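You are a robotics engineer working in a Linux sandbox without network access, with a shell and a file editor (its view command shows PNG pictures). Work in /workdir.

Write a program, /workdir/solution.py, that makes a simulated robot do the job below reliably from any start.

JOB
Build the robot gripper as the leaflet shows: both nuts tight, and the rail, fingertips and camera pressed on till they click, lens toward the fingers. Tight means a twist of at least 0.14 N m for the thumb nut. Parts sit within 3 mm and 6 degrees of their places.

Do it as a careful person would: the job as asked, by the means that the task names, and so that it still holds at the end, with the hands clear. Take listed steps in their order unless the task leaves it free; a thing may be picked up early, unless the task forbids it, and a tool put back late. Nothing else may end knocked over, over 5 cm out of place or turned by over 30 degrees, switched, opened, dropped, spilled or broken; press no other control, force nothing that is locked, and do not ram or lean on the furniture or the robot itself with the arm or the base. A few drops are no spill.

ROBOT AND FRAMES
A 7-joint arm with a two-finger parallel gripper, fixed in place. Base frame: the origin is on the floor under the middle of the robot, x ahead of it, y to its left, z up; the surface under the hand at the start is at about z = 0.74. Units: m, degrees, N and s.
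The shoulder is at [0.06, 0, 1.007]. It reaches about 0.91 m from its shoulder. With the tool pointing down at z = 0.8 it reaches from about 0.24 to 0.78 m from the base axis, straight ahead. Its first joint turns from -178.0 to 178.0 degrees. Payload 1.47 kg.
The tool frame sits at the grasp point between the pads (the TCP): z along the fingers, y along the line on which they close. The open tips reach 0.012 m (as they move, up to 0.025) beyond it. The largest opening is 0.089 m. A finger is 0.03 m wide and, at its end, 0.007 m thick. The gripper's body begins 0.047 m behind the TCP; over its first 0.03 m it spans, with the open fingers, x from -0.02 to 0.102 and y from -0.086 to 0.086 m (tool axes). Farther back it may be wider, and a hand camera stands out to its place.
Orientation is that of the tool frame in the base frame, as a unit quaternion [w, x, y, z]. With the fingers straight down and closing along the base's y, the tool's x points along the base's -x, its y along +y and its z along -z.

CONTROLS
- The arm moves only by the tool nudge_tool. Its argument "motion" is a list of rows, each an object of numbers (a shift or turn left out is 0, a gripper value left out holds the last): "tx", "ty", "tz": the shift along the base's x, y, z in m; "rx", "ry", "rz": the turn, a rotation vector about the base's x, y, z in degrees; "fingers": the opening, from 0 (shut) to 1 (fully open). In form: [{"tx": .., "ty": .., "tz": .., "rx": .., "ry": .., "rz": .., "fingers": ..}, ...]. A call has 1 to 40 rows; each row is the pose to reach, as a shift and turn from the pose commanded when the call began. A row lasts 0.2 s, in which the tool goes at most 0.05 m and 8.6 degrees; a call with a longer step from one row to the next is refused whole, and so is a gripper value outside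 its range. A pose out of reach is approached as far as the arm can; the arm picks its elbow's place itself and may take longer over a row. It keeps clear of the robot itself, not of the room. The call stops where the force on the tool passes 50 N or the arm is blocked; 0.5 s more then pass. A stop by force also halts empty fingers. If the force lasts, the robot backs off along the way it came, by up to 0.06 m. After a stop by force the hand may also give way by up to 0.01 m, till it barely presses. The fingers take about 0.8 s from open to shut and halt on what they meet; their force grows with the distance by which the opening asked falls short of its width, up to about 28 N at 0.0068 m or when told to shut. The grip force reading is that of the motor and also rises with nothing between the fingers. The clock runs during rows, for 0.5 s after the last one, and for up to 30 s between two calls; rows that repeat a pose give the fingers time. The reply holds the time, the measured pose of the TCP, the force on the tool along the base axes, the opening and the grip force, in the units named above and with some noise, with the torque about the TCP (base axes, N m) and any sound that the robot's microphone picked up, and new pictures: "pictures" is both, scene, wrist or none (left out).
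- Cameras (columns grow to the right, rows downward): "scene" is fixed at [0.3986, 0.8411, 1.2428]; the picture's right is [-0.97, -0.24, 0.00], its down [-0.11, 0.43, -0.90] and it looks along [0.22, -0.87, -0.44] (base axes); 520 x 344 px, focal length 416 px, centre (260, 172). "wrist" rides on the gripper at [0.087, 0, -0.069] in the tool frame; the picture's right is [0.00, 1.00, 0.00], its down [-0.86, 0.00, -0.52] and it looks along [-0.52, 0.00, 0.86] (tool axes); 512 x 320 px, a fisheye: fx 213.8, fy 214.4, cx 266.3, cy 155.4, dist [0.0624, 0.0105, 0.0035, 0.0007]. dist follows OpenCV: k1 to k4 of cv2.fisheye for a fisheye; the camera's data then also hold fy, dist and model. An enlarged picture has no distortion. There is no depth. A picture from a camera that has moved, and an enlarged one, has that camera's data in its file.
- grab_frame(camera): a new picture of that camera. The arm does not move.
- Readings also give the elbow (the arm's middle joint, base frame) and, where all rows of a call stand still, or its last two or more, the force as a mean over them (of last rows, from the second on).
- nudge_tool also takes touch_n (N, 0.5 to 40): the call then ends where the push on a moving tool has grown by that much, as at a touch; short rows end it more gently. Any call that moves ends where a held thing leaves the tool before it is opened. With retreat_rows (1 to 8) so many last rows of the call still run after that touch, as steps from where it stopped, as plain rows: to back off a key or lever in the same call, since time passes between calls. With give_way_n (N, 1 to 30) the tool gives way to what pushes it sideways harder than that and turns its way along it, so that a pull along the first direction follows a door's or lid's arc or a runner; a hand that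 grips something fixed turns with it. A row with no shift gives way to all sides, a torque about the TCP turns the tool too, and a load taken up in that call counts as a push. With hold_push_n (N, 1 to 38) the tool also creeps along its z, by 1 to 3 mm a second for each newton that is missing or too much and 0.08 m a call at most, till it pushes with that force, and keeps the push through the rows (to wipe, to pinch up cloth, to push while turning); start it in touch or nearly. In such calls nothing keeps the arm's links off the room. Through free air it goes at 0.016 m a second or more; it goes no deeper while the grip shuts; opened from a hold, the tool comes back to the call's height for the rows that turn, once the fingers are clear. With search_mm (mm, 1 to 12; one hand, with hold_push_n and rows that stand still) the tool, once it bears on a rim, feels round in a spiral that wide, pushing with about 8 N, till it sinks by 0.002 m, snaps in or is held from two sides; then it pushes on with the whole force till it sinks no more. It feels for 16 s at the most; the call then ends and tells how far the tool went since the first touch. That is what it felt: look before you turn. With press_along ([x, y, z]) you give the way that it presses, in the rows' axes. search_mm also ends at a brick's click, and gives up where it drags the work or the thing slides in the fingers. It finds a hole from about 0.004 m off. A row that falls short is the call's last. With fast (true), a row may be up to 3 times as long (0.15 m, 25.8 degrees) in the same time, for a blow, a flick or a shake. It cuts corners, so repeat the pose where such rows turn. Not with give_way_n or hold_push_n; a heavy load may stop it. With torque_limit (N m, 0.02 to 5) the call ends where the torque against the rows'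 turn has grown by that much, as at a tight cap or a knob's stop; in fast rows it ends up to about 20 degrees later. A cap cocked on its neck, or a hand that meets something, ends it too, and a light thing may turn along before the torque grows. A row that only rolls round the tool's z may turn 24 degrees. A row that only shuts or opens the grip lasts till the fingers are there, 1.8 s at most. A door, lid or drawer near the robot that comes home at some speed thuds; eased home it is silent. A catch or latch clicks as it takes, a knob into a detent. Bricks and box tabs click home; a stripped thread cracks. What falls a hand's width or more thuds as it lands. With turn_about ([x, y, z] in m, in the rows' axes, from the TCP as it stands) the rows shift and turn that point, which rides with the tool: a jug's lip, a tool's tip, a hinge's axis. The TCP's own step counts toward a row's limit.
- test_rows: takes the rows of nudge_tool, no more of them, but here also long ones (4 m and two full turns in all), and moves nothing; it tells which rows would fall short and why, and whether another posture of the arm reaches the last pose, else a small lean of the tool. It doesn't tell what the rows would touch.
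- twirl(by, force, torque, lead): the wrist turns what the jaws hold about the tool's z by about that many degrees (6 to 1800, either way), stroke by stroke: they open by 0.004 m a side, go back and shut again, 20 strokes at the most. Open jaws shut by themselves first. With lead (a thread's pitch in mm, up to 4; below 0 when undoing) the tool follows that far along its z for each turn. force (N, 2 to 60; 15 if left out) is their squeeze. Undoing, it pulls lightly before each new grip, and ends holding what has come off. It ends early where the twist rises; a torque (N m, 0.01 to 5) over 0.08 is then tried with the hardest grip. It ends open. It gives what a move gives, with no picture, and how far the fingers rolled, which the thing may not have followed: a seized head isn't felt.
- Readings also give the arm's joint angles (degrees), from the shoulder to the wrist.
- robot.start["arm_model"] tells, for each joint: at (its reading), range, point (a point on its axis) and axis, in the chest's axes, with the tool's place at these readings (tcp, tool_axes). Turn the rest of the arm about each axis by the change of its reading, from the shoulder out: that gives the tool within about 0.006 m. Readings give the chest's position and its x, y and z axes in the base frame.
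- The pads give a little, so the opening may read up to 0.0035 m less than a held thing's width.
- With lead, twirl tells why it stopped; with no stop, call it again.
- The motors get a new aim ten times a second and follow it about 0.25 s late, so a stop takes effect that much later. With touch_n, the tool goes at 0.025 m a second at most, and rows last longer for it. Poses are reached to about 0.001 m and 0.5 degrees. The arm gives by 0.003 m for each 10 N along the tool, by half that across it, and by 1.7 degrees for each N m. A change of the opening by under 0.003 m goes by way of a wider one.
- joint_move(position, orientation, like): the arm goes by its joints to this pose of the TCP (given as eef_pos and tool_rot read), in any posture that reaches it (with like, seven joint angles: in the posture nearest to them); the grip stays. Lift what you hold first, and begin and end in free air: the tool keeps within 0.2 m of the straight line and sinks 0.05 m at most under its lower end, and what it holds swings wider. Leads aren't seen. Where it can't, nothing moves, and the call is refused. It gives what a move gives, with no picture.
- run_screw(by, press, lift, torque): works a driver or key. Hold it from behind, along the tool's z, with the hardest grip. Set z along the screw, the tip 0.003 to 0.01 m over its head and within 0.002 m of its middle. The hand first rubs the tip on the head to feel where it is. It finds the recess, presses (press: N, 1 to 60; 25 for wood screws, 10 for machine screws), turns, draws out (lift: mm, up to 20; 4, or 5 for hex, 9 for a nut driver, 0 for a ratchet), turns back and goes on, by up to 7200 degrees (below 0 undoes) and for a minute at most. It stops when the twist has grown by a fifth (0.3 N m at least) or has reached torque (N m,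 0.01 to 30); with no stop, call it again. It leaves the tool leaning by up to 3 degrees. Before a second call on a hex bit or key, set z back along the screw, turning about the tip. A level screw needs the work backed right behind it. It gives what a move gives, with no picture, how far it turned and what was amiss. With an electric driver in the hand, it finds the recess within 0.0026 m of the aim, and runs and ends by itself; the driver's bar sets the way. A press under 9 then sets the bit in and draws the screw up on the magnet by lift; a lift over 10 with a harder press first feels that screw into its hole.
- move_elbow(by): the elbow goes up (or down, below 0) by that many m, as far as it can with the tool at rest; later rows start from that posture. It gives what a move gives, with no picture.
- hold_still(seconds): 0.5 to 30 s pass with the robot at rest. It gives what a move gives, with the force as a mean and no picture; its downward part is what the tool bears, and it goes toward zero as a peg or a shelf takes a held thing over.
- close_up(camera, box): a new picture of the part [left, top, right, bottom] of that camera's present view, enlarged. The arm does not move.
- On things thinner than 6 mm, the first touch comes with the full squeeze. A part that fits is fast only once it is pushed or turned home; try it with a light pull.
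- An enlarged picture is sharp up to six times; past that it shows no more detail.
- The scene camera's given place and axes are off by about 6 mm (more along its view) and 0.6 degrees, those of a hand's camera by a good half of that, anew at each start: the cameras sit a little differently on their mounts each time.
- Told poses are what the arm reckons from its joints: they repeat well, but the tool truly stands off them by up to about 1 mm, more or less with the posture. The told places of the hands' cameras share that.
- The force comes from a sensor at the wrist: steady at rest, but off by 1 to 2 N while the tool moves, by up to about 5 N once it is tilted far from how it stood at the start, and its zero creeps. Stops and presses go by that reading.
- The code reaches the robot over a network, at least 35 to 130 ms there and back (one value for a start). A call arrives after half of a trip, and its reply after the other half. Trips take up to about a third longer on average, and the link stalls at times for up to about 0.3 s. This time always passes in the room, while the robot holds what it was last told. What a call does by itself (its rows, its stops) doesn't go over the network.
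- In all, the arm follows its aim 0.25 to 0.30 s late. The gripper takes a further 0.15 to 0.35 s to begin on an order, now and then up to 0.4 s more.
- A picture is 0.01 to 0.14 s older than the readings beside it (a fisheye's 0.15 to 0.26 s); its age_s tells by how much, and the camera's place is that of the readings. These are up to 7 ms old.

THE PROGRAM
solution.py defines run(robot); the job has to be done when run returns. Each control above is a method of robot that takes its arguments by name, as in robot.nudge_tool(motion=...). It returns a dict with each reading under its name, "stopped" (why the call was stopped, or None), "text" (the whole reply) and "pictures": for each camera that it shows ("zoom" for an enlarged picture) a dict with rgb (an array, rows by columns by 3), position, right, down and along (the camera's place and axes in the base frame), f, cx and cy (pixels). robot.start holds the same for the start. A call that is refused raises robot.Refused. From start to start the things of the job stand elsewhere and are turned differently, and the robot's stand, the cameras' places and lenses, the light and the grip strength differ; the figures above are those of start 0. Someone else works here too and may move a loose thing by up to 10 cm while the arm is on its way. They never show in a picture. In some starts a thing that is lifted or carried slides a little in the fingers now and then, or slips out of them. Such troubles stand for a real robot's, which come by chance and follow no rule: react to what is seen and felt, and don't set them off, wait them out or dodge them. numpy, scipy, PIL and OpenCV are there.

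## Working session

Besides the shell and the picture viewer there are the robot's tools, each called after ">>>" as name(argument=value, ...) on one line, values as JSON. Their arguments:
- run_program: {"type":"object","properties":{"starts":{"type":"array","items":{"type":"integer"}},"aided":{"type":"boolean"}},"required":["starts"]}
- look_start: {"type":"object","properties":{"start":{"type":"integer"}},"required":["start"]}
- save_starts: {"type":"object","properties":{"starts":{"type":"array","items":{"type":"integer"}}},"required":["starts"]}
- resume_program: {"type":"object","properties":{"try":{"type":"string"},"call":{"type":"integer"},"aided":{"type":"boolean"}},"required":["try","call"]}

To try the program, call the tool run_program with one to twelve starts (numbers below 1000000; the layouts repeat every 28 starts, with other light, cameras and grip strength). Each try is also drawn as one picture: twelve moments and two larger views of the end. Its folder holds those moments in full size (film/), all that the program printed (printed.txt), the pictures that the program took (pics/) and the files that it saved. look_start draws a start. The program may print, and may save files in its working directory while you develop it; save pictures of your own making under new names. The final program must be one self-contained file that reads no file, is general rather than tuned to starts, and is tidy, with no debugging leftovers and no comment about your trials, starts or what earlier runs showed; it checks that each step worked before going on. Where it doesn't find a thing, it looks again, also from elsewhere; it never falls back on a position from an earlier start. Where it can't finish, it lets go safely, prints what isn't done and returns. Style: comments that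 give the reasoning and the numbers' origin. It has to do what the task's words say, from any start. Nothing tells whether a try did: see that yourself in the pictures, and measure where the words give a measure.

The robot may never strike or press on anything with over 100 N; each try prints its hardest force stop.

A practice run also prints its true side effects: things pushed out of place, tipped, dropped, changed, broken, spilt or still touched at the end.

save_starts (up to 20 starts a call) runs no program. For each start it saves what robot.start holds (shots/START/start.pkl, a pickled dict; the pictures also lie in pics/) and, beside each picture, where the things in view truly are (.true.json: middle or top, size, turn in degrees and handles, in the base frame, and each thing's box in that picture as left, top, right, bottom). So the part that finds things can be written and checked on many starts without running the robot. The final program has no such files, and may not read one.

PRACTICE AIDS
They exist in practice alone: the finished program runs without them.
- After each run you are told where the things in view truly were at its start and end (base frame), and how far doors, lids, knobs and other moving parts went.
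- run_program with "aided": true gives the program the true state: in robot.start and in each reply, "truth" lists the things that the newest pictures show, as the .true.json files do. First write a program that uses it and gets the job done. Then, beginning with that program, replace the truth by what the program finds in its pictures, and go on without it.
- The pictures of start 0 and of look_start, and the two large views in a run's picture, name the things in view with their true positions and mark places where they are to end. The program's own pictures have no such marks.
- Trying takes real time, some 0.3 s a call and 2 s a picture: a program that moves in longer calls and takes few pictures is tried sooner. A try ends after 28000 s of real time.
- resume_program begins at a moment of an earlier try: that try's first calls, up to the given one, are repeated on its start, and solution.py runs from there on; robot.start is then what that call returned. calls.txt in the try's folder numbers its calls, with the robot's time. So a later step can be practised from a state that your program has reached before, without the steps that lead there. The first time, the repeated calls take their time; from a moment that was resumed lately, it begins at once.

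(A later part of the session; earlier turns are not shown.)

>>> run_program(starts=[59,65,66,68,69,71,73,75,78,83,70,77])

```text
start 59: the program ran to its end; ended at 1784 s after 604 calls; force stops 0; side effects: none; picture: runs/022_start59/film.png
truly, at the start (base frame, m): mounting foot middle [0.492, 0.137, 0.755], turned -4.0 degrees; palm housing middle [0.421, 0.319, 0.758], turned 67.0 degrees; servo motor middle [0.575, 0.479, 0.767], turned 154.0 degrees; servo crank middle [0.538, 0.375, 0.75], turned -173.0 degrees; finger slider middle [0.447, -0.295, 0.754], turned -56.0 degrees; drive link middle [0.614, -0.22, 0.744], turned -78.0 degrees; gripper finger middle [0.649, -0.044, 0.75], turned 122.0 degrees; finger slider middle [0.721, -0.232, 0.754], turned -14.0 degrees; drive link middle [0.58, -0.296, 0.744], turned -68.0 degrees; gripper finger middle [0.636, -0.093, 0.75], turned 140.0 degrees; camera post middle [0.759, -0.135, 0.791], turned -91.0 degrees; thumb nut middle [0.608, 0.027, 0.747], turned -159.0 degrees; thumb nut middle [0.64, 0.423, 0.747], turned 98.0 degrees; slide rail middle [0.652, 0.282, 0.748], turned 102.0 degrees; rubber fingertip middle [0.527, -0.132, 0.756], turned -153.0 degrees; rubber fingertip middle [0.475, -0.035, 0.756], turned -70.0 degrees
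truly, at the end (base frame, m): mounting foot middle [0.492, 0.137, 0.755], turned -5.0 degrees; palm housing middle [0.493, 0.151, 0.774], turned -5.0 degrees; servo motor middle [0.492, 0.136, 0.789], turned 175.0 degrees; servo crank middle [0.492, 0.135, 0.813], turned 175.0 degrees; finger slider middle [0.553, 0.13, 0.816], turned -5.0 degrees; drive link middle [0.468, 0.124, 0.816], turned -18.0 degrees; gripper finger middle [0.556, 0.13, 0.854], turned -5.0 degrees; finger slider middle [0.431, 0.141, 0.816], turned 175.0 degrees; drive link middle [0.516, 0.146, 0.816], turned -17.0 degrees; gripper finger middle [0.428, 0.141, 0.854], turned 175.0 degrees; camera post middle [0.5, -0.04, 0.75], turned -90.0 degrees; thumb nut middle [0.554, 0.131, 0.769], turned -170.0 degrees; thumb nut middle [0.43, 0.142, 0.769], turned 56.0 degrees; slide rail middle [0.492, 0.136, 0.8], turned -5.0 degrees; rubber fingertip middle [0.547, 0.131, 0.894], turned 176.0 degrees; rubber fingertip middle [0.437, 0.14, 0.894], turned -5.0 degrees
At the first link: the link left the fingers.
At the camera: not to be seen in place: camera.
At the camera: the camera does not go in.
While setting a part down: the camera does not sit in the fingers as it should.
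At the camera: not to be seen in place: post.
At the post: the post does not sit in the fingers as it should.
While setting a part down: the post does not sit in the fingers as it should.
At the post: the post is not where it was.
At the post: the post is not where it was.
At the post: the post is not where it was.
At the post: the post is not where it was.
At the post: the post is not where it was.
At the post: the post is not where it was.
At the post: the post is not where it was.
At the post: the post is not where it was.
At the post: the post is not where it was.
At the post: the post is not where it was.
At the post: the post is not where it was.
At the post: the post is not where it was.
At the post: the post is not where it was.
At the post: the post is not where it was.
Not done: post, camera, the last look.

start 65: the program ran to its end; ended at 1728 s after 598 calls; force stops 0; side effects: none; picture: runs/022_start65/film.png
truly, at the start (base frame, m): mounting foot middle [0.469, 0.125, 0.755], turned 125.0 degrees; palm housing middle [0.602, 0.314, 0.758], turned 172.0 degrees; servo motor middle [0.602, 0.199, 0.767], turned -88.0 degrees; servo crank middle [0.704, 0.196, 0.75], turned -107.0 degrees; finger slider middle [0.491, -0.042, 0.754], turned 96.0 degrees; drive link middle [0.454, -0.361, 0.744], turned 136.0 degrees; gripper finger middle [0.63, -0.163, 0.75], turned 114.0 degrees; finger slider middle [0.431, -0.065, 0.754], turned 123.0 degrees; drive link middle [0.655, -0.229, 0.744], turned 163.0 degrees; gripper finger middle [0.605, -0.085, 0.75], turned -68.0 degrees; camera post middle [0.758, -0.224, 0.791], turned -90.0 degrees; thumb nut middle [0.72, 0.335, 0.747], turned -140.0 degrees; thumb nut middle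 [0.782, 0.321, 0.747], turned -75.0 degrees; slide rail middle [0.697, 0.072, 0.748], turned -131.0 degrees; rubber fingertip middle [0.661, -0.363, 0.756], turned -119.0 degrees; rubber fingertip middle [0.688, -0.278, 0.756], turned 49.0 degrees
truly, at the end (base frame, m): mounting foot middle [0.468, 0.126, 0.755], turned 125.0 degrees; palm housing middle [0.481, 0.135, 0.774], turned -55.0 degrees; servo motor middle [0.469, 0.126, 0.789], turned -55.0 degrees; servo crank middle [0.469, 0.127, 0.813], turned -54.0 degrees; finger slider middle [0.502, 0.076, 0.816], turned -57.0 degrees; drive link middle [0.492, 0.115, 0.816], turned 111.0 degrees; gripper finger middle [0.433, 0.18, 0.854], turned 124.0 degrees; finger slider middle [0.435, 0.177, 0.816], turned 124.0 degrees; drive link middle [0.446, 0.137, 0.816], turned 111.0 degrees; gripper finger middle [0.504, 0.073, 0.854], turned -57.0 degrees; camera post middle [0.438, -0.08, 0.75], turned -90.0 degrees; thumb nut middle [0.433, 0.177, 0.769], turned 76.0 degrees; slide rail middle [0.468, 0.127, 0.8], turned 124.0 degrees; rubber fingertip middle [0.438, 0.172, 0.894], turned -56.0 degrees; rubber fingertip middle [0.499, 0.08, 0.894], turned 123.0 degrees; wrist camera middle [0.488, -0.08, 0.758], turned -90.0 degrees
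At the camera: not to be seen in place: camera.
At the camera: the camera does not go in.
While setting a part down: the camera met something where it was to be set down.
At the camera: not to be seen in place: post.
At the post: the post does not sit in the fingers as it should.
While setting a part down: the post does not sit in the fingers as it should.
At the post: the post is not where it was.
At the post: the post is not where it was.
At the post: the post is not where it was.
At the post: the post is not where it was.
At the post: the post is not where it was.
At the post: the post is not where it was.
At the post: the post is not where it was.
At the post: the post is not where it was.
At the post: the post is not where it was.
At the post: the post is not where it was.
At the post: the post is not where it was.
At the post: the post is not where it was.
At the post: the post is not where it was.
At the post: the post is not where it was.
Not done: post, camera, the last look.

start 66: the program ran to its end; ended at 854 s after 263 calls; force stops 0; side effects: none; picture: runs/022_start66/film.png
truly, at the start (base frame, m): mounting foot middle [0.626, 0.135, 0.755], turned 87.0 degrees; palm housing middle [0.514, 0.303, 0.758], turned 8.0 degrees; servo motor middle [0.744, 0.094, 0.767], turned -4.0 degrees; servo crank middle [0.567, 0.447, 0.75], turned -129.0 degrees; finger slider middle [0.551, -0.232, 0.754], turned -19.0 degrees; drive link middle [0.434, -0.061, 0.744], turned -156.0 degrees; gripper finger middle [0.473, -0.171, 0.75], turned -17.0 degrees; finger slider middle [0.757, -0.002, 0.754], turned 50.0 degrees; drive link middle [0.506, -0.075, 0.744], turned 126.0 degrees; gripper finger middle [0.601, -0.054, 0.75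], turned -91.0 degrees; camera post middle [0.713, -0.283, 0.791], turned -96.0 degrees; thumb nut middle [0.417, 0.211, 0.747], turned -92.0 degrees; thumb nut middle [0.39, 0.107, 0.747], turned -48.0 degrees; slide rail middle [0.75, 0.249, 0.748], turned -89.0 degrees; rubber fingertip middle [0.593, -0.289, 0.756], turned 31.0 degrees; rubber fingertip middle [0.793, -0.239, 0.756], turned 30.0 degrees
truly, at the end (base frame, m): mounting foot middle [0.626, 0.134, 0.755], turned 87.0 degrees; palm housing middle [0.642, 0.134, 0.774], turned -93.0 degrees; servo motor middle [0.627, 0.135, 0.789], turned 87.0 degrees; servo crank middle [0.627, 0.135, 0.813], turned -92.0 degrees; finger slider middle [0.624, 0.074, 0.816], turned -92.0 degrees; drive link middle [0.638, 0.112, 0.816], turned -105.0 degrees; gripper finger middle [0.623, 0.071, 0.854], turned -92.0 degrees; finger slider middle [0.63, 0.196, 0.816], turned 87.0 degrees; drive link middle [0.616, 0.158, 0.816], turned -106.0 degrees; gripper finger middle [0.631, 0.199, 0.854], turned 87.0 degrees; camera post middle [0.679, 0.132, 0.809], turned -93.0 degrees; thumb nut middle [0.63, 0.196, 0.769], turned -133.0 degrees; slide rail middle [0.627, 0.134, 0.8], turned -93.0 degrees; rubber fingertip middle [0.624, 0.08, 0.894], turned 87.0 degrees; rubber fingertip middle [0.63, 0.19, 0.894], turned 87.0 degrees; wrist camera middle [0.685, 0.131, 0.859], turned -93.0 degrees
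The gripper is built.

start 68: the program ran to its end; ended at 987 s after 332 calls; force stops 0; side effects: none; picture: runs/022_start68/film.png
truly, at the start (base frame, m): mounting foot middle [0.657, -0.004, 0.755], turned -4.0 degrees; palm housing middle [0.577, 0.264, 0.758], turned -81.0 degrees; servo motor middle [0.461, -0.011, 0.767], turned 72.0 degrees; servo crank middle [0.67, 0.377, 0.75], turned 78.0 degrees; finger slider middle [0.426, -0.163, 0.754], turned 66.0 degrees; drive link middle [0.374, -0.284, 0.744], turned -2.0 degrees; gripper finger middle [0.674, -0.347, 0.75], turned 91.0 degrees; finger slider middle [0.522, -0.113, 0.754], turned -22.0 degrees; drive link middle [0.67, 0.139, 0.744], turned -141.0 degrees; gripper finger middle [0.601, -0.145, 0.75], turned 177.0 degrees; camera post middle [0.742, -0.26, 0.791], turned -90.0 degrees; thumb nut middle [0.6, 0.41, 0.747], turned 151.0 degrees; thumb nut middle [0.495, 0.233, 0.747], turned -30.0 degrees; slide rail middle [0.747, 0.277, 0.748], turned -28.0 degrees; rubber fingertip middle [0.553, -0.292, 0.756], turned -56.0 degrees; rubber fingertip middle [0.509, -0.267, 0.756], turned 32.0 degrees
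truly, at the end (base frame, m): mounting foot middle [0.657, -0.005, 0.755], turned -4.0 degrees; palm housing middle [0.657, 0.011, 0.774], turned -4.0 degrees; servo motor middle [0.656, -0.004, 0.789], turned -5.0 degrees; servo crank middle [0.656, -0.004, 0.813], turned 175.0 degrees; finger slider middle [0.596, 0.001, 0.816], turned 174.0 degrees; drive link middle [0.633, -0.016, 0.816], turned -18.0 degrees; gripper finger middle [0.72, -0.01, 0.854], turned -6.0 degrees; finger slider middle [0.717, -0.01, 0.816], turned -6.0 degrees; drive link middle [0.68, 0.007, 0.816], turned 162.0 degrees; gripper finger middle [0.592, 0.001, 0.854], turned 174.0 degrees; camera post middle [0.66, 0.048, 0.809], turned -4.0 degrees; thumb nut middle [0.595, 0.0, 0.769], turned 79.0 degrees; slide rail middle [0.656, -0.005, 0.8], turned -5.0 degrees; rubber fingertip middle [0.712, -0.009, 0.894], turned -6.0 degrees; rubber fingertip middle [0.601, 0.0, 0.894], turned -7.0 degrees; wrist camera middle [0.66, 0.054, 0.859], turned -5.0 degrees
At the rail: the rail is not where it was.
At the first finger: as the finger is held, the hand has no room at its seat.
At the camera: not to be seen in place: camera.
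The gripper is built.

start 69: the program ran to its end; ended at 1193 s after 408 calls; force stops 0; side effects: none; picture: runs/022_start69/film.png
truly, at the start (base frame, m): mounting foot middle [0.572, 0.06, 0.755], turned 89.0 degrees; palm housing middle [0.408, 0.059, 0.758], turned 57.0 degrees; servo motor middle [0.694, 0.069, 0.767], turned -171.0 degrees; servo crank middle [0.535, 0.244, 0.75], turned -130.0 degrees; finger slider middle [0.614, -0.421, 0.754], turned 158.0 degrees; drive link middle [0.727, -0.369, 0.744], turned -57.0 degrees; gripper finger middle [0.485, -0.259, 0.75], turned 34.0 degrees; finger slider middle [0.579, -0.192, 0.754], turned 91.0 degrees; drive link middle [0.44, -0.145, 0.744], turned 13.0 degrees; gripper finger middle [0.631, -0.325, 0.75], turned -2.0 degrees; camera post middle [0.717, -0.278, 0.791], turned -90.0 degrees; thumb nut middle [0.74, 0.024, 0.747], turned -110.0 degrees; thumb nut middle [0.472, 0.268, 0.747], turned -120.0 degrees; slide rail middle [0.634, 0.259, 0.748], turned -85.0 degrees; rubber fingertip middle [0.809, -0.275, 0.756], turned -29.0 degrees; rubber fingertip middle [0.639, -0.117, 0.756], turned 172.0 degrees
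truly, at the end (base frame, m): mounting foot middle [0.572, 0.06, 0.755], turned 89.0 degrees; palm housing middle [0.588, 0.059, 0.774], turned -91.0 degrees; servo motor middle [0.573, 0.059, 0.789], turned -91.0 degrees; servo crank middle [0.573, 0.059, 0.813], turned -91.0 degrees; finger slider middle [0.572, -0.001, 0.816], turned -91.0 degrees; drive link middle [0.56, 0.082, 0.816], turned -104.0 degrees; gripper finger middle [0.572, -0.005, 0.854], turned -91.0 degrees; finger slider middle [0.574, 0.121, 0.816], turned 89.0 degrees; drive link middle [0.586, 0.037, 0.816], turned 77.0 degrees; gripper finger middle [0.574, 0.124, 0.854], turned 89.0 degrees; camera post middle [0.625, 0.058, 0.809], turned -91.0 degrees; thumb nut middle [0.573, 0.122, 0.769], turned 70.0 degrees; slide rail middle [0.572, 0.059, 0.8], turned -91.0 degrees; rubber fingertip middle [0.574, 0.115, 0.894], turned 88.0 degrees; rubber fingertip middle [0.572, 0.004, 0.894], turned -92.0 degrees; wrist camera middle [0.631, 0.058, 0.859], turned -91.0 degrees
At the first nut: the nut left the fingers.
At the first nut: the nut left the fingers.
At the second nut: the nut is not where it was.
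At the second nut: the nut lies otherwise than it seemed.
At the second nut: the nut is held off the axis that it is to turn about.
At the rail: the rail left the fingers.
At the first slider: the slider left the fingers.
The gripper is built.

start 71: the program ran to its end; ended at 985 s after 333 calls; force stops 1, the hardest at 50 N; side effects: none; picture: runs/022_start71/film.png
truly, at the start (base frame, m): mounting foot middle [0.484, -0.01, 0.755], turned 179.0 degrees; palm housing middle [0.654, 0.161, 0.758], turned -94.0 degrees; servo motor middle [0.779, 0.357, 0.767], turned 8.0 degrees; servo crank middle [0.584, 0.357, 0.75], turned -141.0 degrees; finger slider middle [0.495, -0.389, 0.754], turned -93.0 degrees; drive link middle [0.603, -0.46, 0.744], turned -54.0 degrees; gripper finger middle [0.589, -0.258, 0.75], turned -145.0 degrees; finger slider middle [0.623, -0.18, 0.754], turned -164.0 degrees; drive link middle [0.484, -0.132, 0.744], turned -116.0 degrees; gripper finger middle [0.772, -0.06, 0.75], turned 23.0 degrees; camera post middle [0.808, -0.314, 0.791], turned -89.0 degrees; thumb nut middle [0.579, 0.153, 0.747], turned -96.0 degrees; thumb nut middle [0.474, 0.149, 0.747], turned 113.0 degrees; slide rail middle [0.639, -0.038, 0.748], turned -93.0 degrees; rubber fingertip middle [0.741, 0.063, 0.756], turned -93.0 degrees; rubber fingertip middle [0.579, -0.105, 0.756], turned 161.0 degrees
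truly, at the end (base frame, m): mounting foot middle [0.484, -0.009, 0.755], turned 179.0 degrees; palm housing middle [0.484, -0.024, 0.774], turned 179.0 degrees; servo motor middle [0.485, -0.009, 0.789], turned -1.0 degrees; servo crank middle [0.484, -0.009, 0.813], turned -1.0 degrees; finger slider middle [0.546, -0.01, 0.816], turned -1.0 degrees; drive link middle [0.507, 0.003, 0.816], turned -13.0 degrees; gripper finger middle [0.42, -0.007, 0.854], turned 179.0 degrees; finger slider middle [0.424, -0.008, 0.816], turned 179.0 degrees; drive link middle [0.462, -0.022, 0.816], turned 166.0 degrees; gripper finger middle [0.549, -0.01, 0.854], turned -1.0 degrees; camera post middle [0.483, -0.061, 0.809], turned 179.0 degrees; thumb nut middle [0.422, -0.008, 0.769], turned -129.0 degrees; thumb nut middle [0.546, -0.011, 0.769], turned 63.0 degrees; slide rail middle [0.485, -0.009, 0.8], turned -1.0 degrees; rubber fingertip middle [0.54, -0.01, 0.894], turned 179.0 degrees; rubber fingertip middle [0.429, -0.008, 0.894], turned 178.0 degrees
At the housing: the housing is not where it was.
At the servo: the servo left the fingers.
At the servo: the servo slid in the fingers.
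While setting a part down: the arm was stopped in row 21: the force on the tool passed its limit at 50 N (the readings are from after the stop); the commanded pose is now the measured one.
The gripper is built.

start 73: the program ran to its end; ended at 1397 s after 499 calls; force stops 0; side effects: none; picture: runs/022_start73/film.png
truly, at the start (base frame, m): mounting foot middle [0.581, 0.069, 0.755], turned -94.0 degrees; palm housing middle [0.428, 0.284, 0.758], turned 63.0 degrees; servo motor middle [0.527, 0.449, 0.767], turned -1.0 degrees; servo crank middle [0.643, 0.267, 0.75], turned -17.0 degrees; finger slider middle [0.658, -0.178, 0.754], turned 176.0 degrees; drive link middle [0.461, 0.007, 0.744], turned 80.0 degrees; gripper finger middle [0.427, 0.127, 0.75], turned -39.0 degrees; finger slider middle [0.58, 0.199, 0.754], turned 158.0 degrees; drive link middle [0.576, -0.202, 0.744], turned -105.0 degrees; gripper finger middle [0.698, -0.285, 0.75], turned 21.0 degrees; camera post middle [0.754, -0.204, 0.791], turned -88.0 degrees; thumb nut middle [0.544, 0.36, 0.747], turned 22.0 degrees; thumb nut middle [0.699, 0.027, 0.747], turned 102.0 degrees; slide rail middle [0.806, 0.343, 0.748], turned -167.0 degrees; rubber fingertip middle [0.5, -0.148, 0.756], turned -179.0 degrees; rubber fingertip middle [0.883, -0.234, 0.756], turned 117.0 degrees
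truly, at the end (base frame, m): mounting foot middle [0.581, 0.069, 0.755], turned -94.0 degrees; palm housing middle [0.596, 0.067, 0.774], turned -94.0 degrees; servo motor middle [0.581, 0.068, 0.789], turned -94.0 degrees; servo crank middle [0.581, 0.068, 0.813], turned -94.0 degrees; finger slider middle [0.577, 0.007, 0.816], turned -95.0 degrees; drive link middle [0.593, 0.045, 0.816], turned 73.0 degrees; gripper finger middle [0.577, 0.004, 0.854], turned -95.0 degrees; finger slider middle [0.585, 0.129, 0.816], turned 86.0 degrees; drive link middle [0.57, 0.091, 0.816], turned 74.0 degrees; gripper finger middle [0.585, 0.134, 0.854], turned 87.0 degrees; camera post middle [0.5, -0.12, 0.747], turned -105.0 degrees; thumb nut middle [0.586, 0.131, 0.769], turned -41.0 degrees; thumb nut middle [0.577, 0.007, 0.769], turned 81.0 degrees; slide rail middle [0.581, 0.068, 0.8], turned -94.0 degrees; rubber fingertip middle [0.578, 0.013, 0.894], turned -97.0 degrees; rubber fingertip middle [0.883, -0.234, 0.756], turned 117.0 degrees
At the servo: the servo left the fingers.
At the rail: the rail does not sit in the fingers as it should.
At the second finger: the finger left the fingers.
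At the second fingertip: the fingers stopped short of the fingertip.
At the second fingertip: the fingers stopped short of the fingertip.
At the second fingertip: the fingers stopped short of the fingertip.
At the second fingertip: the fingers stopped short of the fingertip.
At the second fingertip: the fingers stopped short of the fingertip.
At the second fingertip: the fingers stopped short of the fingertip.
At the second fingertip: the fingers stopped short of the fingertip.
At the second fingertip: the fingers stopped short of the fingertip.
At the second fingertip: the fingers stopped short of the fingertip.
At the second fingertip: the fingers stopped short of the fingertip.
At the second fingertip: the fingers stopped short of the fingertip.
At the second fingertip: the fingers stopped short of the fingertip.
At the second fingertip: the fingers stopped short of the fingertip.
At the second fingertip: the fingers stopped short of the fingertip.
At the second fingertip: the fingers stopped short of the fingertip.
Not done: second fingertip, post, camera, the last look.

start 75: the program ran to its end; ended at 818 s after 262 calls; force stops 0; side effects: none; picture: runs/022_start75/film.png
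truly, at the start (base frame, m): mounting foot middle [0.491, 0.124, 0.755], turned -167.0 degrees; palm housing middle [0.44, 0.381, 0.758], turned -40.0 degrees; servo motor middle [0.649, 0.012, 0.767], turned -13.0 degrees; servo crank middle [0.569, 0.281, 0.75], turned 143.0 degrees; finger slider middle [0.587, -0.105, 0.754], turned 79.0 degrees; drive link middle [0.551, -0.247, 0.744], turned 90.0 degrees; gripper finger middle [0.705, 0.203, 0.75], turned 69.0 degrees; finger slider middle [0.805, -0.164, 0.754], turned 86.0 degrees; drive link middle [0.699, -0.24, 0.744], turned 130.0 degrees; gripper finger middle [0.648, -0.336, 0.75], turned -95.0 degrees; camera post middle [0.742, -0.16, 0.791], turned -90.0 degrees; thumb nut middle [0.5, 0.021, 0.747], turned 104.0 degrees; thumb nut middle [0.568, 0.502, 0.747], turned -134.0 degrees; slide rail middle [0.688, 0.384, 0.748], turned -100.0 degrees; rubber fingertip middle [0.784, -0.239, 0.756], turned 176.0 degrees; rubber fingertip middle [0.614, -0.196, 0.756], turned 7.0 degrees
truly, at the end (base frame, m): mounting foot middle [0.49, 0.124, 0.755], turned -168.0 degrees; palm housing middle [0.487, 0.139, 0.774], turned 13.0 degrees; servo motor middle [0.491, 0.124, 0.789], turned 12.0 degrees; servo crank middle [0.491, 0.124, 0.813], turned -166.0 degrees; finger slider middle [0.55, 0.137, 0.816], turned 11.0 degrees; drive link middle [0.473, 0.107, 0.816], turned 180.0 degrees; gripper finger middle [0.43, 0.111, 0.854], turned -168.0 degrees; finger slider middle [0.433, 0.112, 0.816], turned -168.0 degrees; drive link middle [0.51, 0.142, 0.816], turned 179.0 degrees; gripper finger middle [0.554, 0.137, 0.854], turned 11.0 degrees; camera post middle [0.479, 0.175, 0.809], turned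 13.0 degrees; thumb nut middle [0.551, 0.137, 0.769], turned 83.0 degrees; thumb nut middle [0.43, 0.111, 0.769], turned -174.0 degrees; slide rail middle [0.49, 0.124, 0.8], turned -168.0 degrees; rubber fingertip middle [0.438, 0.113, 0.894], turned -169.0 degrees; rubber fingertip middle [0.545, 0.136, 0.894], turned 12.0 degrees
At the second slider: the slider left the fingers.
The gripper is built.

start 78: the program ran to its end; ended at 1414 s after 488 calls; force stops 0; side effects: none; picture: runs/022_start78/film.png
truly, at the start (base frame, m): mounting foot middle [0.575, 0.005, 0.755], turned -90.0 degrees; palm housing middle [0.615, 0.447, 0.758], turned 160.0 degrees; servo motor middle [0.48, 0.084, 0.767], turned -112.0 degrees; servo crank middle [0.701, 0.038, 0.75], turned 16.0 degrees; finger slider middle [0.535, -0.2, 0.754], turned -177.0 degrees; drive link middle [0.681, -0.034, 0.744], turned 49.0 degrees; gripper finger middle [0.443, -0.172, 0.75], turned 92.0 degrees; finger slider middle [0.343, -0.235, 0.754], turned -46.0 degrees; drive link middle [0.603, -0.3, 0.744], turned 130.0 degrees; gripper finger middle [0.454, -0.048, 0.75], turned -54.0 degrees; camera post middle [0.723, -0.262, 0.791], turned -81.0 degrees; thumb nut middle [0.587, 0.225, 0.747], turned -29.0 degrees; thumb nut middle [0.655, 0.161, 0.747], turned 21.0 degrees; slide rail middle [0.735, 0.195, 0.748], turned -90.0 degrees; rubber fingertip middle [0.452, -0.347, 0.756], turned -72.0 degrees; rubber fingertip middle [0.584, -0.433, 0.756], turned -16.0 degrees
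truly, at the end (base frame, m): mounting foot middle [0.575, 0.005, 0.755], turned -90.0 degrees; palm housing middle [0.59, 0.006, 0.774], turned -90.0 degrees; servo motor middle [0.575, 0.006, 0.789], turned -90.0 degrees; servo crank middle [0.575, 0.006, 0.813], turned 90.0 degrees; finger slider middle [0.575, 0.067, 0.816], turned 91.0 degrees; drive link middle [0.563, 0.028, 0.816], turned 76.0 degrees; gripper finger middle [0.575, -0.059, 0.854], turned -90.0 degrees; finger slider middle [0.575, -0.056, 0.816], turned -90.0 degrees; drive link middle [0.588, -0.017, 0.816], turned -102.0 degrees; gripper finger middle [0.576, 0.07, 0.854], turned 91.0 degrees; camera post middle [0.627, 0.005, 0.809], turned -90.0 degrees; thumb nut middle [0.575, 0.067, 0.769], turned -71.0 degrees; thumb nut middle [0.574, -0.057, 0.769], turned -7.0 degrees; slide rail middle [0.575, 0.006, 0.8], turned -90.0 degrees; rubber fingertip middle [0.575, -0.05, 0.894], turned -92.0 degrees; rubber fingertip middle [0.576, 0.061, 0.894], turned 91.0 degrees
At the second fingertip: the fingertip does not sit in the fingers as it should.
While setting a part down: the fingertip does not sit in the fingers as it should.
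At the second fingertip: not to be seen in place: second finger, second link, second slider.
At the second slider: the slider does not sit in the fingers as it should.
While setting a part down: the slider does not sit in the fingers as it should.
At the second slider: as the slider is held, the hand has no room at its seat.
At the second link: the link lies otherwise than it seemed.
At the second finger: the finger is not where it was.
The gripper is built.

start 83: the program ran to its end; ended at 875 s after 272 calls; force stops 0; side effects: none; picture: runs/022_start83/film.png
truly, at the start (base frame, m): mounting foot middle [0.462, 0.088, 0.755], turned -35.0 degrees; palm housing middle [0.483, 0.327, 0.758], turned 89.0 degrees; servo motor middle [0.607, 0.222, 0.767], turned 159.0 degrees; servo crank middle [0.64, 0.351, 0.75], turned -41.0 degrees; finger slider middle [0.675, 0.122, 0.754], turned -81.0 degrees; drive link middle [0.688, -0.335, 0.744], turned 125.0 degrees; gripper finger middle [0.748, 0.047, 0.75], turned 154.0 degrees; finger slider middle [0.479, -0.24, 0.754], turned 177.0 degrees; drive link middle [0.666, 0.042, 0.744], turned -106.0 degrees; gripper finger middle [0.796, -0.26, 0.75], turned -55.0 degrees; camera post middle [0.683, -0.202, 0.791], turned -81.0 degrees; thumb nut middle [0.568, 0.421, 0.747], turned -112.0 degrees; thumb nut middle [0.567, 0.335, 0.747], turned 115.0 degrees; slide rail middle [0.753, 0.256, 0.748], turned -93.0 degrees; rubber fingertip middle [0.429, -0.164, 0.756], turned 59.0 degrees; rubber fingertip middle [0.483, -0.167, 0.756], turned -96.0 degrees
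truly, at the end (base frame, m): mounting foot middle [0.46, 0.087, 0.755], turned -35.0 degrees; palm housing middle [0.468, 0.1, 0.774], turned -35.0 degrees; servo motor middle [0.46, 0.088, 0.789], turned 145.0 degrees; servo crank middle [0.46, 0.088, 0.813], turned -34.0 degrees; finger slider middle [0.51, 0.053, 0.816], turned -34.0 degrees; drive link middle [0.434, 0.09, 0.816], turned 133.0 degrees; gripper finger middle [0.408, 0.124, 0.854], turned 146.0 degrees; finger slider middle [0.411, 0.122, 0.816], turned 146.0 degrees; drive link middle [0.486, 0.086, 0.816], turned 133.0 degrees; gripper finger middle [0.513, 0.051, 0.854], turned -34.0 degrees; camera post middle [0.489, 0.131, 0.809], turned -35.0 degrees; thumb nut middle [0.409, 0.122, 0.769], turned 70.0 degrees; slide rail middle [0.459, 0.088, 0.8], turned 146.0 degrees; rubber fingertip middle [0.505, 0.056, 0.894], turned 146.0 degrees; rubber fingertip middle [0.415, 0.119, 0.894], turned -36.0 degrees; wrist camera middle [0.492, 0.136, 0.859], turned -35.0 degrees
At the second nut: the nut is not where it was.
At the rail: the rail is not where it was.
The gripper is built.

start 70: the program ran to its end; ended at 766 s after 246 calls; force stops 0; side effects: none; picture: runs/022_start70/film.png
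truly, at the start (base frame, m): mounting foot middle [0.514, 0.034, 0.755], turned -180.0 degrees; palm housing middle [0.655, 0.452, 0.758], turned 23.0 degrees; servo motor middle [0.726, 0.338, 0.767], turned 80.0 degrees; servo crank middle [0.506, 0.187, 0.75], turned 163.0 degrees; finger slider middle [0.646, 0.132, 0.754], turned 180.0 degrees; drive link middle [0.47, -0.228, 0.744], turned 171.0 degrees; gripper finger middle [0.505, -0.128, 0.75], turned -103.0 degrees; finger slider middle [0.704, -0.001, 0.754], turned 126.0 degrees; drive link middle [0.627, -0.055, 0.744], turned -85.0 degrees; gripper finger middle [0.773, -0.011, 0.75], turned 166.0 degrees; camera post middle [0.714, -0.273, 0.791], turned -98.0 degrees; thumb nut middle [0.821, 0.369, 0.747], turned -14.0 degrees; thumb nut middle [0.492, 0.276, 0.747], turned -163.0 degrees; slide rail middle [0.726, 0.152, 0.748], turned -81.0 degrees; rubber fingertip middle [0.642, -0.128, 0.756], turned -16.0 degrees; rubber fingertip middle [0.639, -0.252, 0.756], turned -117.0 degrees
truly, at the end (base frame, m): mounting foot middle [0.514, 0.034, 0.755], turned 180.0 degrees; palm housing middle [0.514, 0.05, 0.774], turned -1.0 degrees; servo motor middle [0.514, 0.035, 0.789], turned 180.0 degrees; servo crank middle [0.514, 0.035, 0.813], turned -180.0 degrees; finger slider middle [0.453, 0.035, 0.816], turned 180.0 degrees; drive link middle [0.537, 0.047, 0.816], turned 166.0 degrees; gripper finger middle [0.578, 0.033, 0.854], turned -2.0 degrees; finger slider middle [0.575, 0.033, 0.816], turned -2.0 degrees; drive link middle [0.492, 0.021, 0.816], turned -12.0 degrees; gripper finger middle [0.45, 0.035, 0.854], turned 180.0 degrees; camera post middle [0.514, 0.087, 0.809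], turned -1.0 degrees; thumb nut middle [0.452, 0.034, 0.769], turned -102.0 degrees; thumb nut middle [0.576, 0.034, 0.769], turned 107.0 degrees; slide rail middle [0.514, 0.034, 0.8], turned 179.0 degrees; rubber fingertip middle [0.57, 0.034, 0.894], turned -1.0 degrees; rubber fingertip middle [0.459, 0.035, 0.894], turned -2.0 degrees
The gripper is built.

start 77: the program ran to its end; ended at 932 s after 310 calls; force stops 0; side effects: none; picture: runs/022_start77/film.png
truly, at the start (base frame, m): mounting foot middle [0.575, -0.095, 0.755], turned -90.0 degrees; palm housing middle [0.523, 0.093, 0.758], turned 150.0 degrees; servo motor middle [0.659, 0.323, 0.767], turned -35.0 degrees; servo crank middle [0.642, 0.254, 0.75], turned -116.0 degrees; finger slider middle [0.722, -0.43, 0.754], turned -129.0 degrees; drive link middle [0.401, -0.018, 0.744], turned -116.0 degrees; gripper finger middle [0.409, -0.293, 0.75], turned 76.0 degrees; finger slider middle [0.599, -0.31, 0.754], turned 83.0 degrees; drive link middle [0.441, -0.538, 0.744], turned -37.0 degrees; gripper finger middle [0.441, -0.118, 0.75], turned -19.0 degrees; camera post middle [0.74, -0.347, 0.791], turned -90.0 degrees; thumb nut middle [0.585, -0.233, 0.747], turned 53.0 degrees; thumb nut middle [0.674, -0.092, 0.747], turned 11.0 degrees; slide rail middle [0.685, 0.116, 0.748], turned -113.0 degrees; rubber fingertip middle [0.736, -0.089, 0.756], turned 32.0 degrees; rubber fingertip middle [0.549, -0.417, 0.756], turned 140.0 degrees
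truly, at the end (base frame, m): mounting foot middle [0.574, -0.095, 0.755], turned -90.0 degrees; palm housing middle [0.589, -0.095, 0.774], turned -90.0 degrees; servo motor middle [0.574, -0.095, 0.789], turned -90.0 degrees; servo crank middle [0.574, -0.095, 0.813], turned -93.0 degrees; finger slider middle [0.575, -0.034, 0.816], turned 89.0 degrees; drive link middle [0.562, -0.072, 0.816], turned -103.0 degrees; gripper finger middle [0.573, -0.16, 0.854], turned -91.0 degrees; finger slider middle [0.573, -0.156, 0.816], turned -91.0 degrees; drive link middle [0.587, -0.119, 0.816], turned 76.0 degrees; gripper finger middle [0.575, -0.03, 0.854], turned 89.0 degrees; camera post middle [0.626, -0.095, 0.809], turned -90.0 degrees; thumb nut middle [0.575, -0.033, 0.769], turned 60.0 degrees; thumb nut middle [0.574, -0.157, 0.769], turned -17.0 degrees; slide rail middle [0.574, -0.095, 0.8], turned 89.0 degrees; rubber fingertip middle [0.573, -0.151, 0.894], turned 87.0 degrees; rubber fingertip middle [0.575, -0.039, 0.894], turned 88.0 degrees
At the second slider: the fingers did not close on the slider.
At the second slider: the slider is not where it was.
At the post: the post is not where it was.
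The gripper is built.
```

```bash
cd /workdir; for s in 59 65 68; do n=$(grep -n '== camera  try 0' runs/022_start$s/trace.txt | cut -d: -f1); echo "#### $s"; sed -n "$n,+400p" runs/022_start$s/trace.txt | sed '/== camera  try 2/,$d' | grep -E 'camera|post|build|heard|inspect' | sed -E 's/ +/ /g; s/\[ /[/g' | cut -c1-140 | head -34; done
```

```text
#### 59
== camera try 0 (call 245) cpu 50
 take camera cost0.3 w42 lean0 tcp[-0. -0. 33.92]
 wide v70 camera: share 0.84 n119 d[0.5 1.4 -0. ] r[0. -0. 1.4]
 put_in camera 
 wide v71 build: share 0.90 n616 d[-0. -0.4 -0.3] r[0. 0. 0.]
 fit v71 camera: share 0.91 n105 d[0.1 0.1 -0.1] r[-0.1 0.1 0.1]
 wide v71 camera: share 0.91 n105 d[0.2 0.1 -0.2] r[-0.1 0.1 0.1]
 fit v71 post: share 0.92 n72 d[0.1 0.1 0. ] r[0.1 -0. 0.1]
 #253 t817 17r d[-0. 0.1 -21.1] touch_n=4 -> went[0. 1. -17.3] z878.0 F[0.4 0.2 0.4] gap42.0 STOP row 17: touch {'heard': 'snap'}
 inspect camera
 wide v72 build: share 0.76 n724 d[0.1 -0.1 -0.1] r[-0. 0. 0.]
 fit v72 camera: share 0.45 n64 d[0.1 1. 0. ] r[0.8 -0.2 -1.3]
 fit v72 camera: share 0.45 n64 d[0.1 1. 0. ] r[0.8 -0.2 -1.3]
 wide v73 build: share 0.75 n982 d[-0.4 -0. -0.3] r[-0. -0. 0.1]
 fit v73 camera: share 0.50 n78 d[0.4 0.7 -0. ] r[0.7 -0.6 -1.2]
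 fit v73 camera: share 0.50 n78 d[0.4 0.7 -0. ] r[0.7 -0.6 -1.2]
 wide v74 build: share 0.77 n970 d[0.1 0. -0.2] r[0. 0. 0.]
 fit v74 camera: share 0.46 n70 d[0.5 1.4 -0. ] r[3.7 -0.4 -0.4]
 fit v74 camera: share 0.46 n70 d[0.5 1.4 -0. ] r[3.7 -0.4 -0.4]
 wide v75 build: share 0.79 n1007 d[0.2 -0.3 -0.1] r[-0. -0. -0.1]
 fit v75 camera: share 0.52 n80 d[-0.3 1.1 -0. ] r[1.8 0.3 0.9]
 fit v75 camera: share 0.52 n80 d[-0.3 1.1 -0. ] r[1.8 0.3 0.9]
 wide v76 build: share 0.75 n628 d[0. 0.3 -0.4] r[-0. 0. 0.1]
 fit v76 camera: share 0.41 n64 d[0.4 1.2 -0. ] r[1.4 -0.8 -0.9]
 fit v76 camera: share 0.41 n64 d[0.4 1.2 -0. ] r[1.4 -0.8 -0.9]
!! At the camera: not to be seen in place: camera. (call 264)
 detect(1 scans): new []; missing ['camera']
 detect(2 scans): new []; missing ['camera']
 examine camera reach 0.11 v79-82: share 0.92 at [496.6 193.46 858.25] up [0.01 -0.04 1. ] tilted
 inspect all
 wide v83 build: share 0.77 n1144 d[-0.4 0. -0.5] r[0. 0. -0.1]
 fit v83 post: share 0.94 n11 d[-0. -0. 0.] r[-0.1 0.4 -0.3]
 wide v84 build: share 0.85 n1234 d[-0.2 -0.4 -0.5] r[0. 0. 0.1]
 fit v84 post: share 0.76 n16 d[0.1 0.1 -0. ] r[-0.4 0.5 -0.1]
#### 65
== camera try 0 (call 245) cpu 46
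 take camera cost0.2 w42 lean0 tcp[-0. -0. 33.92]
 wide v69 camera: share 0.99 n142 d[-0.9 0.2 -0. ] r[-0. -0. -0.1]
 put_in camera 
 wide v70 build: share 0.87 n594 d[0.1 0.3 0.7] r[0. -0. -0.]
 fit v70 camera: share 0.93 n106 d[0.1 0. 0.1] r[-0.1 0.1 0.2]
 wide v70 camera: share 0.94 n106 d[-1.2 -0.2 1.4] r[0. 0.3 -0.2]
 fit v70 post: share 0.96 n73 d[0. 0. 0.] r[0.2 -0.1 -0.2]
 #253 t909 17r d[0.1 -0. -20.9] touch_n=4 -> went[1.2 -0.2 -16.8] z877.9 F[0.5 -0.3 -0.3] gap42.1 STOP row 17: touch {'heard': 'snap'}
 inspect camera
 wide v71 build: share 0.76 n718 d[0. 0.4 0.5] r[0. -0. 0.1]
 fit v71 camera: share 0.55 n77 d[-0.2 1.3 0. ] r[0. 0.2 0.7]
 fit v71 camera: share 0.55 n77 d[-0.2 1.3 0. ] r[0. 0.2 0.7]
 wide v72 build: share 0.84 n1113 d[-0.1 0.4 0.5] r[0. -0. 0.]
 fit v72 camera: share 0.47 n72 d[-0.2 0.6 0. ] r[0.8 0.5 -0.8]
 fit v72 camera: share 0.47 n72 d[-0.2 0.6 0. ] r[0.8 0.5 -0.8]
 wide v73 build: share 0.80 n1051 d[-0.3 0.4 0.1] r[0. 0. -0.]
 fit v73 camera: share 0.56 n87 d[0.1 0.9 0. ] r[3.1 -0.1 -0.9]
 fit v73 camera: share 0.56 n87 d[0.1 0.9 0. ] r[3.1 -0.1 -0.9]
 wide v74 build: share 0.76 n993 d[1. -0.6 0.1] r[0. -0. -0.1]
 fit v74 camera: share 0.50 n77 d[-0.7 1.2 0. ] r[2.6 -0.3 1.7]
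 fit v74 camera: share 0.50 n77 d[-0.7 1.2 0. ] r[2.6 -0.3 1.7]
 wide v75 build: share 0.78 n713 d[-0.4 1. 0.1] r[0. -0. 0.3]
 fit v75 camera: share 0.36 n56 d[-0.1 0.3 0. ] r[-0.1 0.2 -0.9]
 fit v75 camera: share 0.36 n56 d[-0.1 0.3 0. ] r[-0.1 0.2 -0.9]
!! At the camera: not to be seen in place: camera. (call 264)
 detect(1 scans): new []; missing ['camera']
 detect(2 scans): new []; missing ['camera']
 examine camera reach 0.11 v78-81: share 0.92 at [516.56 160.19 859.33] up [0.01 -0.04 1. ] tilted
 inspect all
 wide v82 build: share 0.90 n1239 d[-0.4 -0.7 -0.1] r[0. 0. -0.2]
 fit v82 post: share 0.62 n9 d[-0.1 -0. 0. ] r[-0.4 0.1 -1.1]
 fit v82 post: share 0.62 n9 d[-0. 0. -0.] r[-0.5 0.1 -0.5]
 wide v83 build: share 0.86 n1274 d[-0.4 0.2 0.1] r[0. -0. 0.1]
#### 68
== camera try 0 (call 278) cpu 59
 take camera cost0.4 w42 lean0 tcp[-0. -0. 33.92]
 wide v78 camera: share 0.90 n130 d[-0.2 0.7 -0. ] r[0. -0. -0.7]
 put_in camera 
 wide v79 build: share 0.86 n551 d[0. 1. 1.1] r[0. -0. 0.]
 fit v79 camera: share 0.81 n102 d[-0.3 0.1 0.1] r[0. -0.7 0. ]
 wide v79 camera: share 0.96 n110 d[-1.7 -0.1 2.2] r[-0.1 0.5 -0. ]
 fit v79 post: share 1.00 n81 d[0.1 0.2 0. ] r[0.2 -0.2 -0.2]
 #288 t900 17r d[-0. 0.3 -21. ] touch_n=4 -> went[0.5 -0.3 -16.9] z878.1 F[-0.1 -2.1 0.5] gap42.0 STOP row 17: touch {'heard': 'snap'}
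 inspect camera
 wide v80 build: share 0.80 n722 d[0.2 -0.7 0.2] r[-0. 0. -0.1]
 fit v80 camera: share 0.50 n72 d[0.3 -0.1 0. ] r[-1.1 -0.6 -0.4]
 fit v80 camera: share 0.50 n72 d[0.3 -0.1 0. ] r[-1.1 -0.6 -0.4]
 wide v81 build: share 0.70 n934 d[-0.7 0.3 -0.5] r[-0. -0. 0.1]
 fit v81 post: share 0.00 n0 d[0. 0. 0.] r[0. 0. 0.]
 fit v81 post: share 0.00 n0 d[0. 0. 0.] r[0. 0. 0.]
 fit v81 camera: share 0.44 n67 d[0.1 0.7 -0. ] r[0.8 -0.6 -1.4]
 fit v81 camera: share 0.44 n67 d[0.1 0.7 -0. ] r[0.8 -0.6 -1.4]
 fit v81 camera: share 0.44 n67 d[0.1 0.7 -0. ] r[0.8 -0.6 -1.4]
 fit v81 camera: share 0.44 n67 d[0.1 0.7 -0. ] r[0.8 -0.6 -1.4]
 wide v82 build: share 0.84 n1038 d[0.3 0.1 -0.1] r[-0. 0. 0.1]
 fit v82 camera: share 0.38 n41 d[0.2 0.7 -0. ] r[-0.3 -0.4 -0.3]
 fit v82 camera: share 0.38 n41 d[0.2 0.7 -0. ] r[-0.3 -0.4 -0.3]
 wide v83 build: share 0.80 n1011 d[0.3 -0.5 0. ] r[0. -0. -0.1]
 fit v83 camera: share 0.48 n75 d[-0.5 1.7 0. ] r[4.5 0.5 -0.1]
 fit v83 camera: share 0.48 n75 d[-0.5 1.7 0. ] r[4.5 0.5 -0.1]
 wide v84 build: share 0.80 n676 d[-0.2 0.2 -0. ] r[-0. -0. 0.1]
 fit v84 camera: share 0.39 n58 d[0. 1. -0.] r[1.4 -0.7 -0.6]
 fit v84 camera: share 0.39 n58 d[0. 1. -0.] r[1.4 -0.7 -0.6]
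!! At the camera: not to be seen in place: camera. (call 303)
 detect(1 scans): new []; missing ['camera']
 detect(2 scans): new []; missing ['camera']
 examine camera reach 0.11 v87-90: share 0.94 at [659.88 54.23 858.3 ] up [0.01 -0.04 1. ] tilted
 inspect all
```

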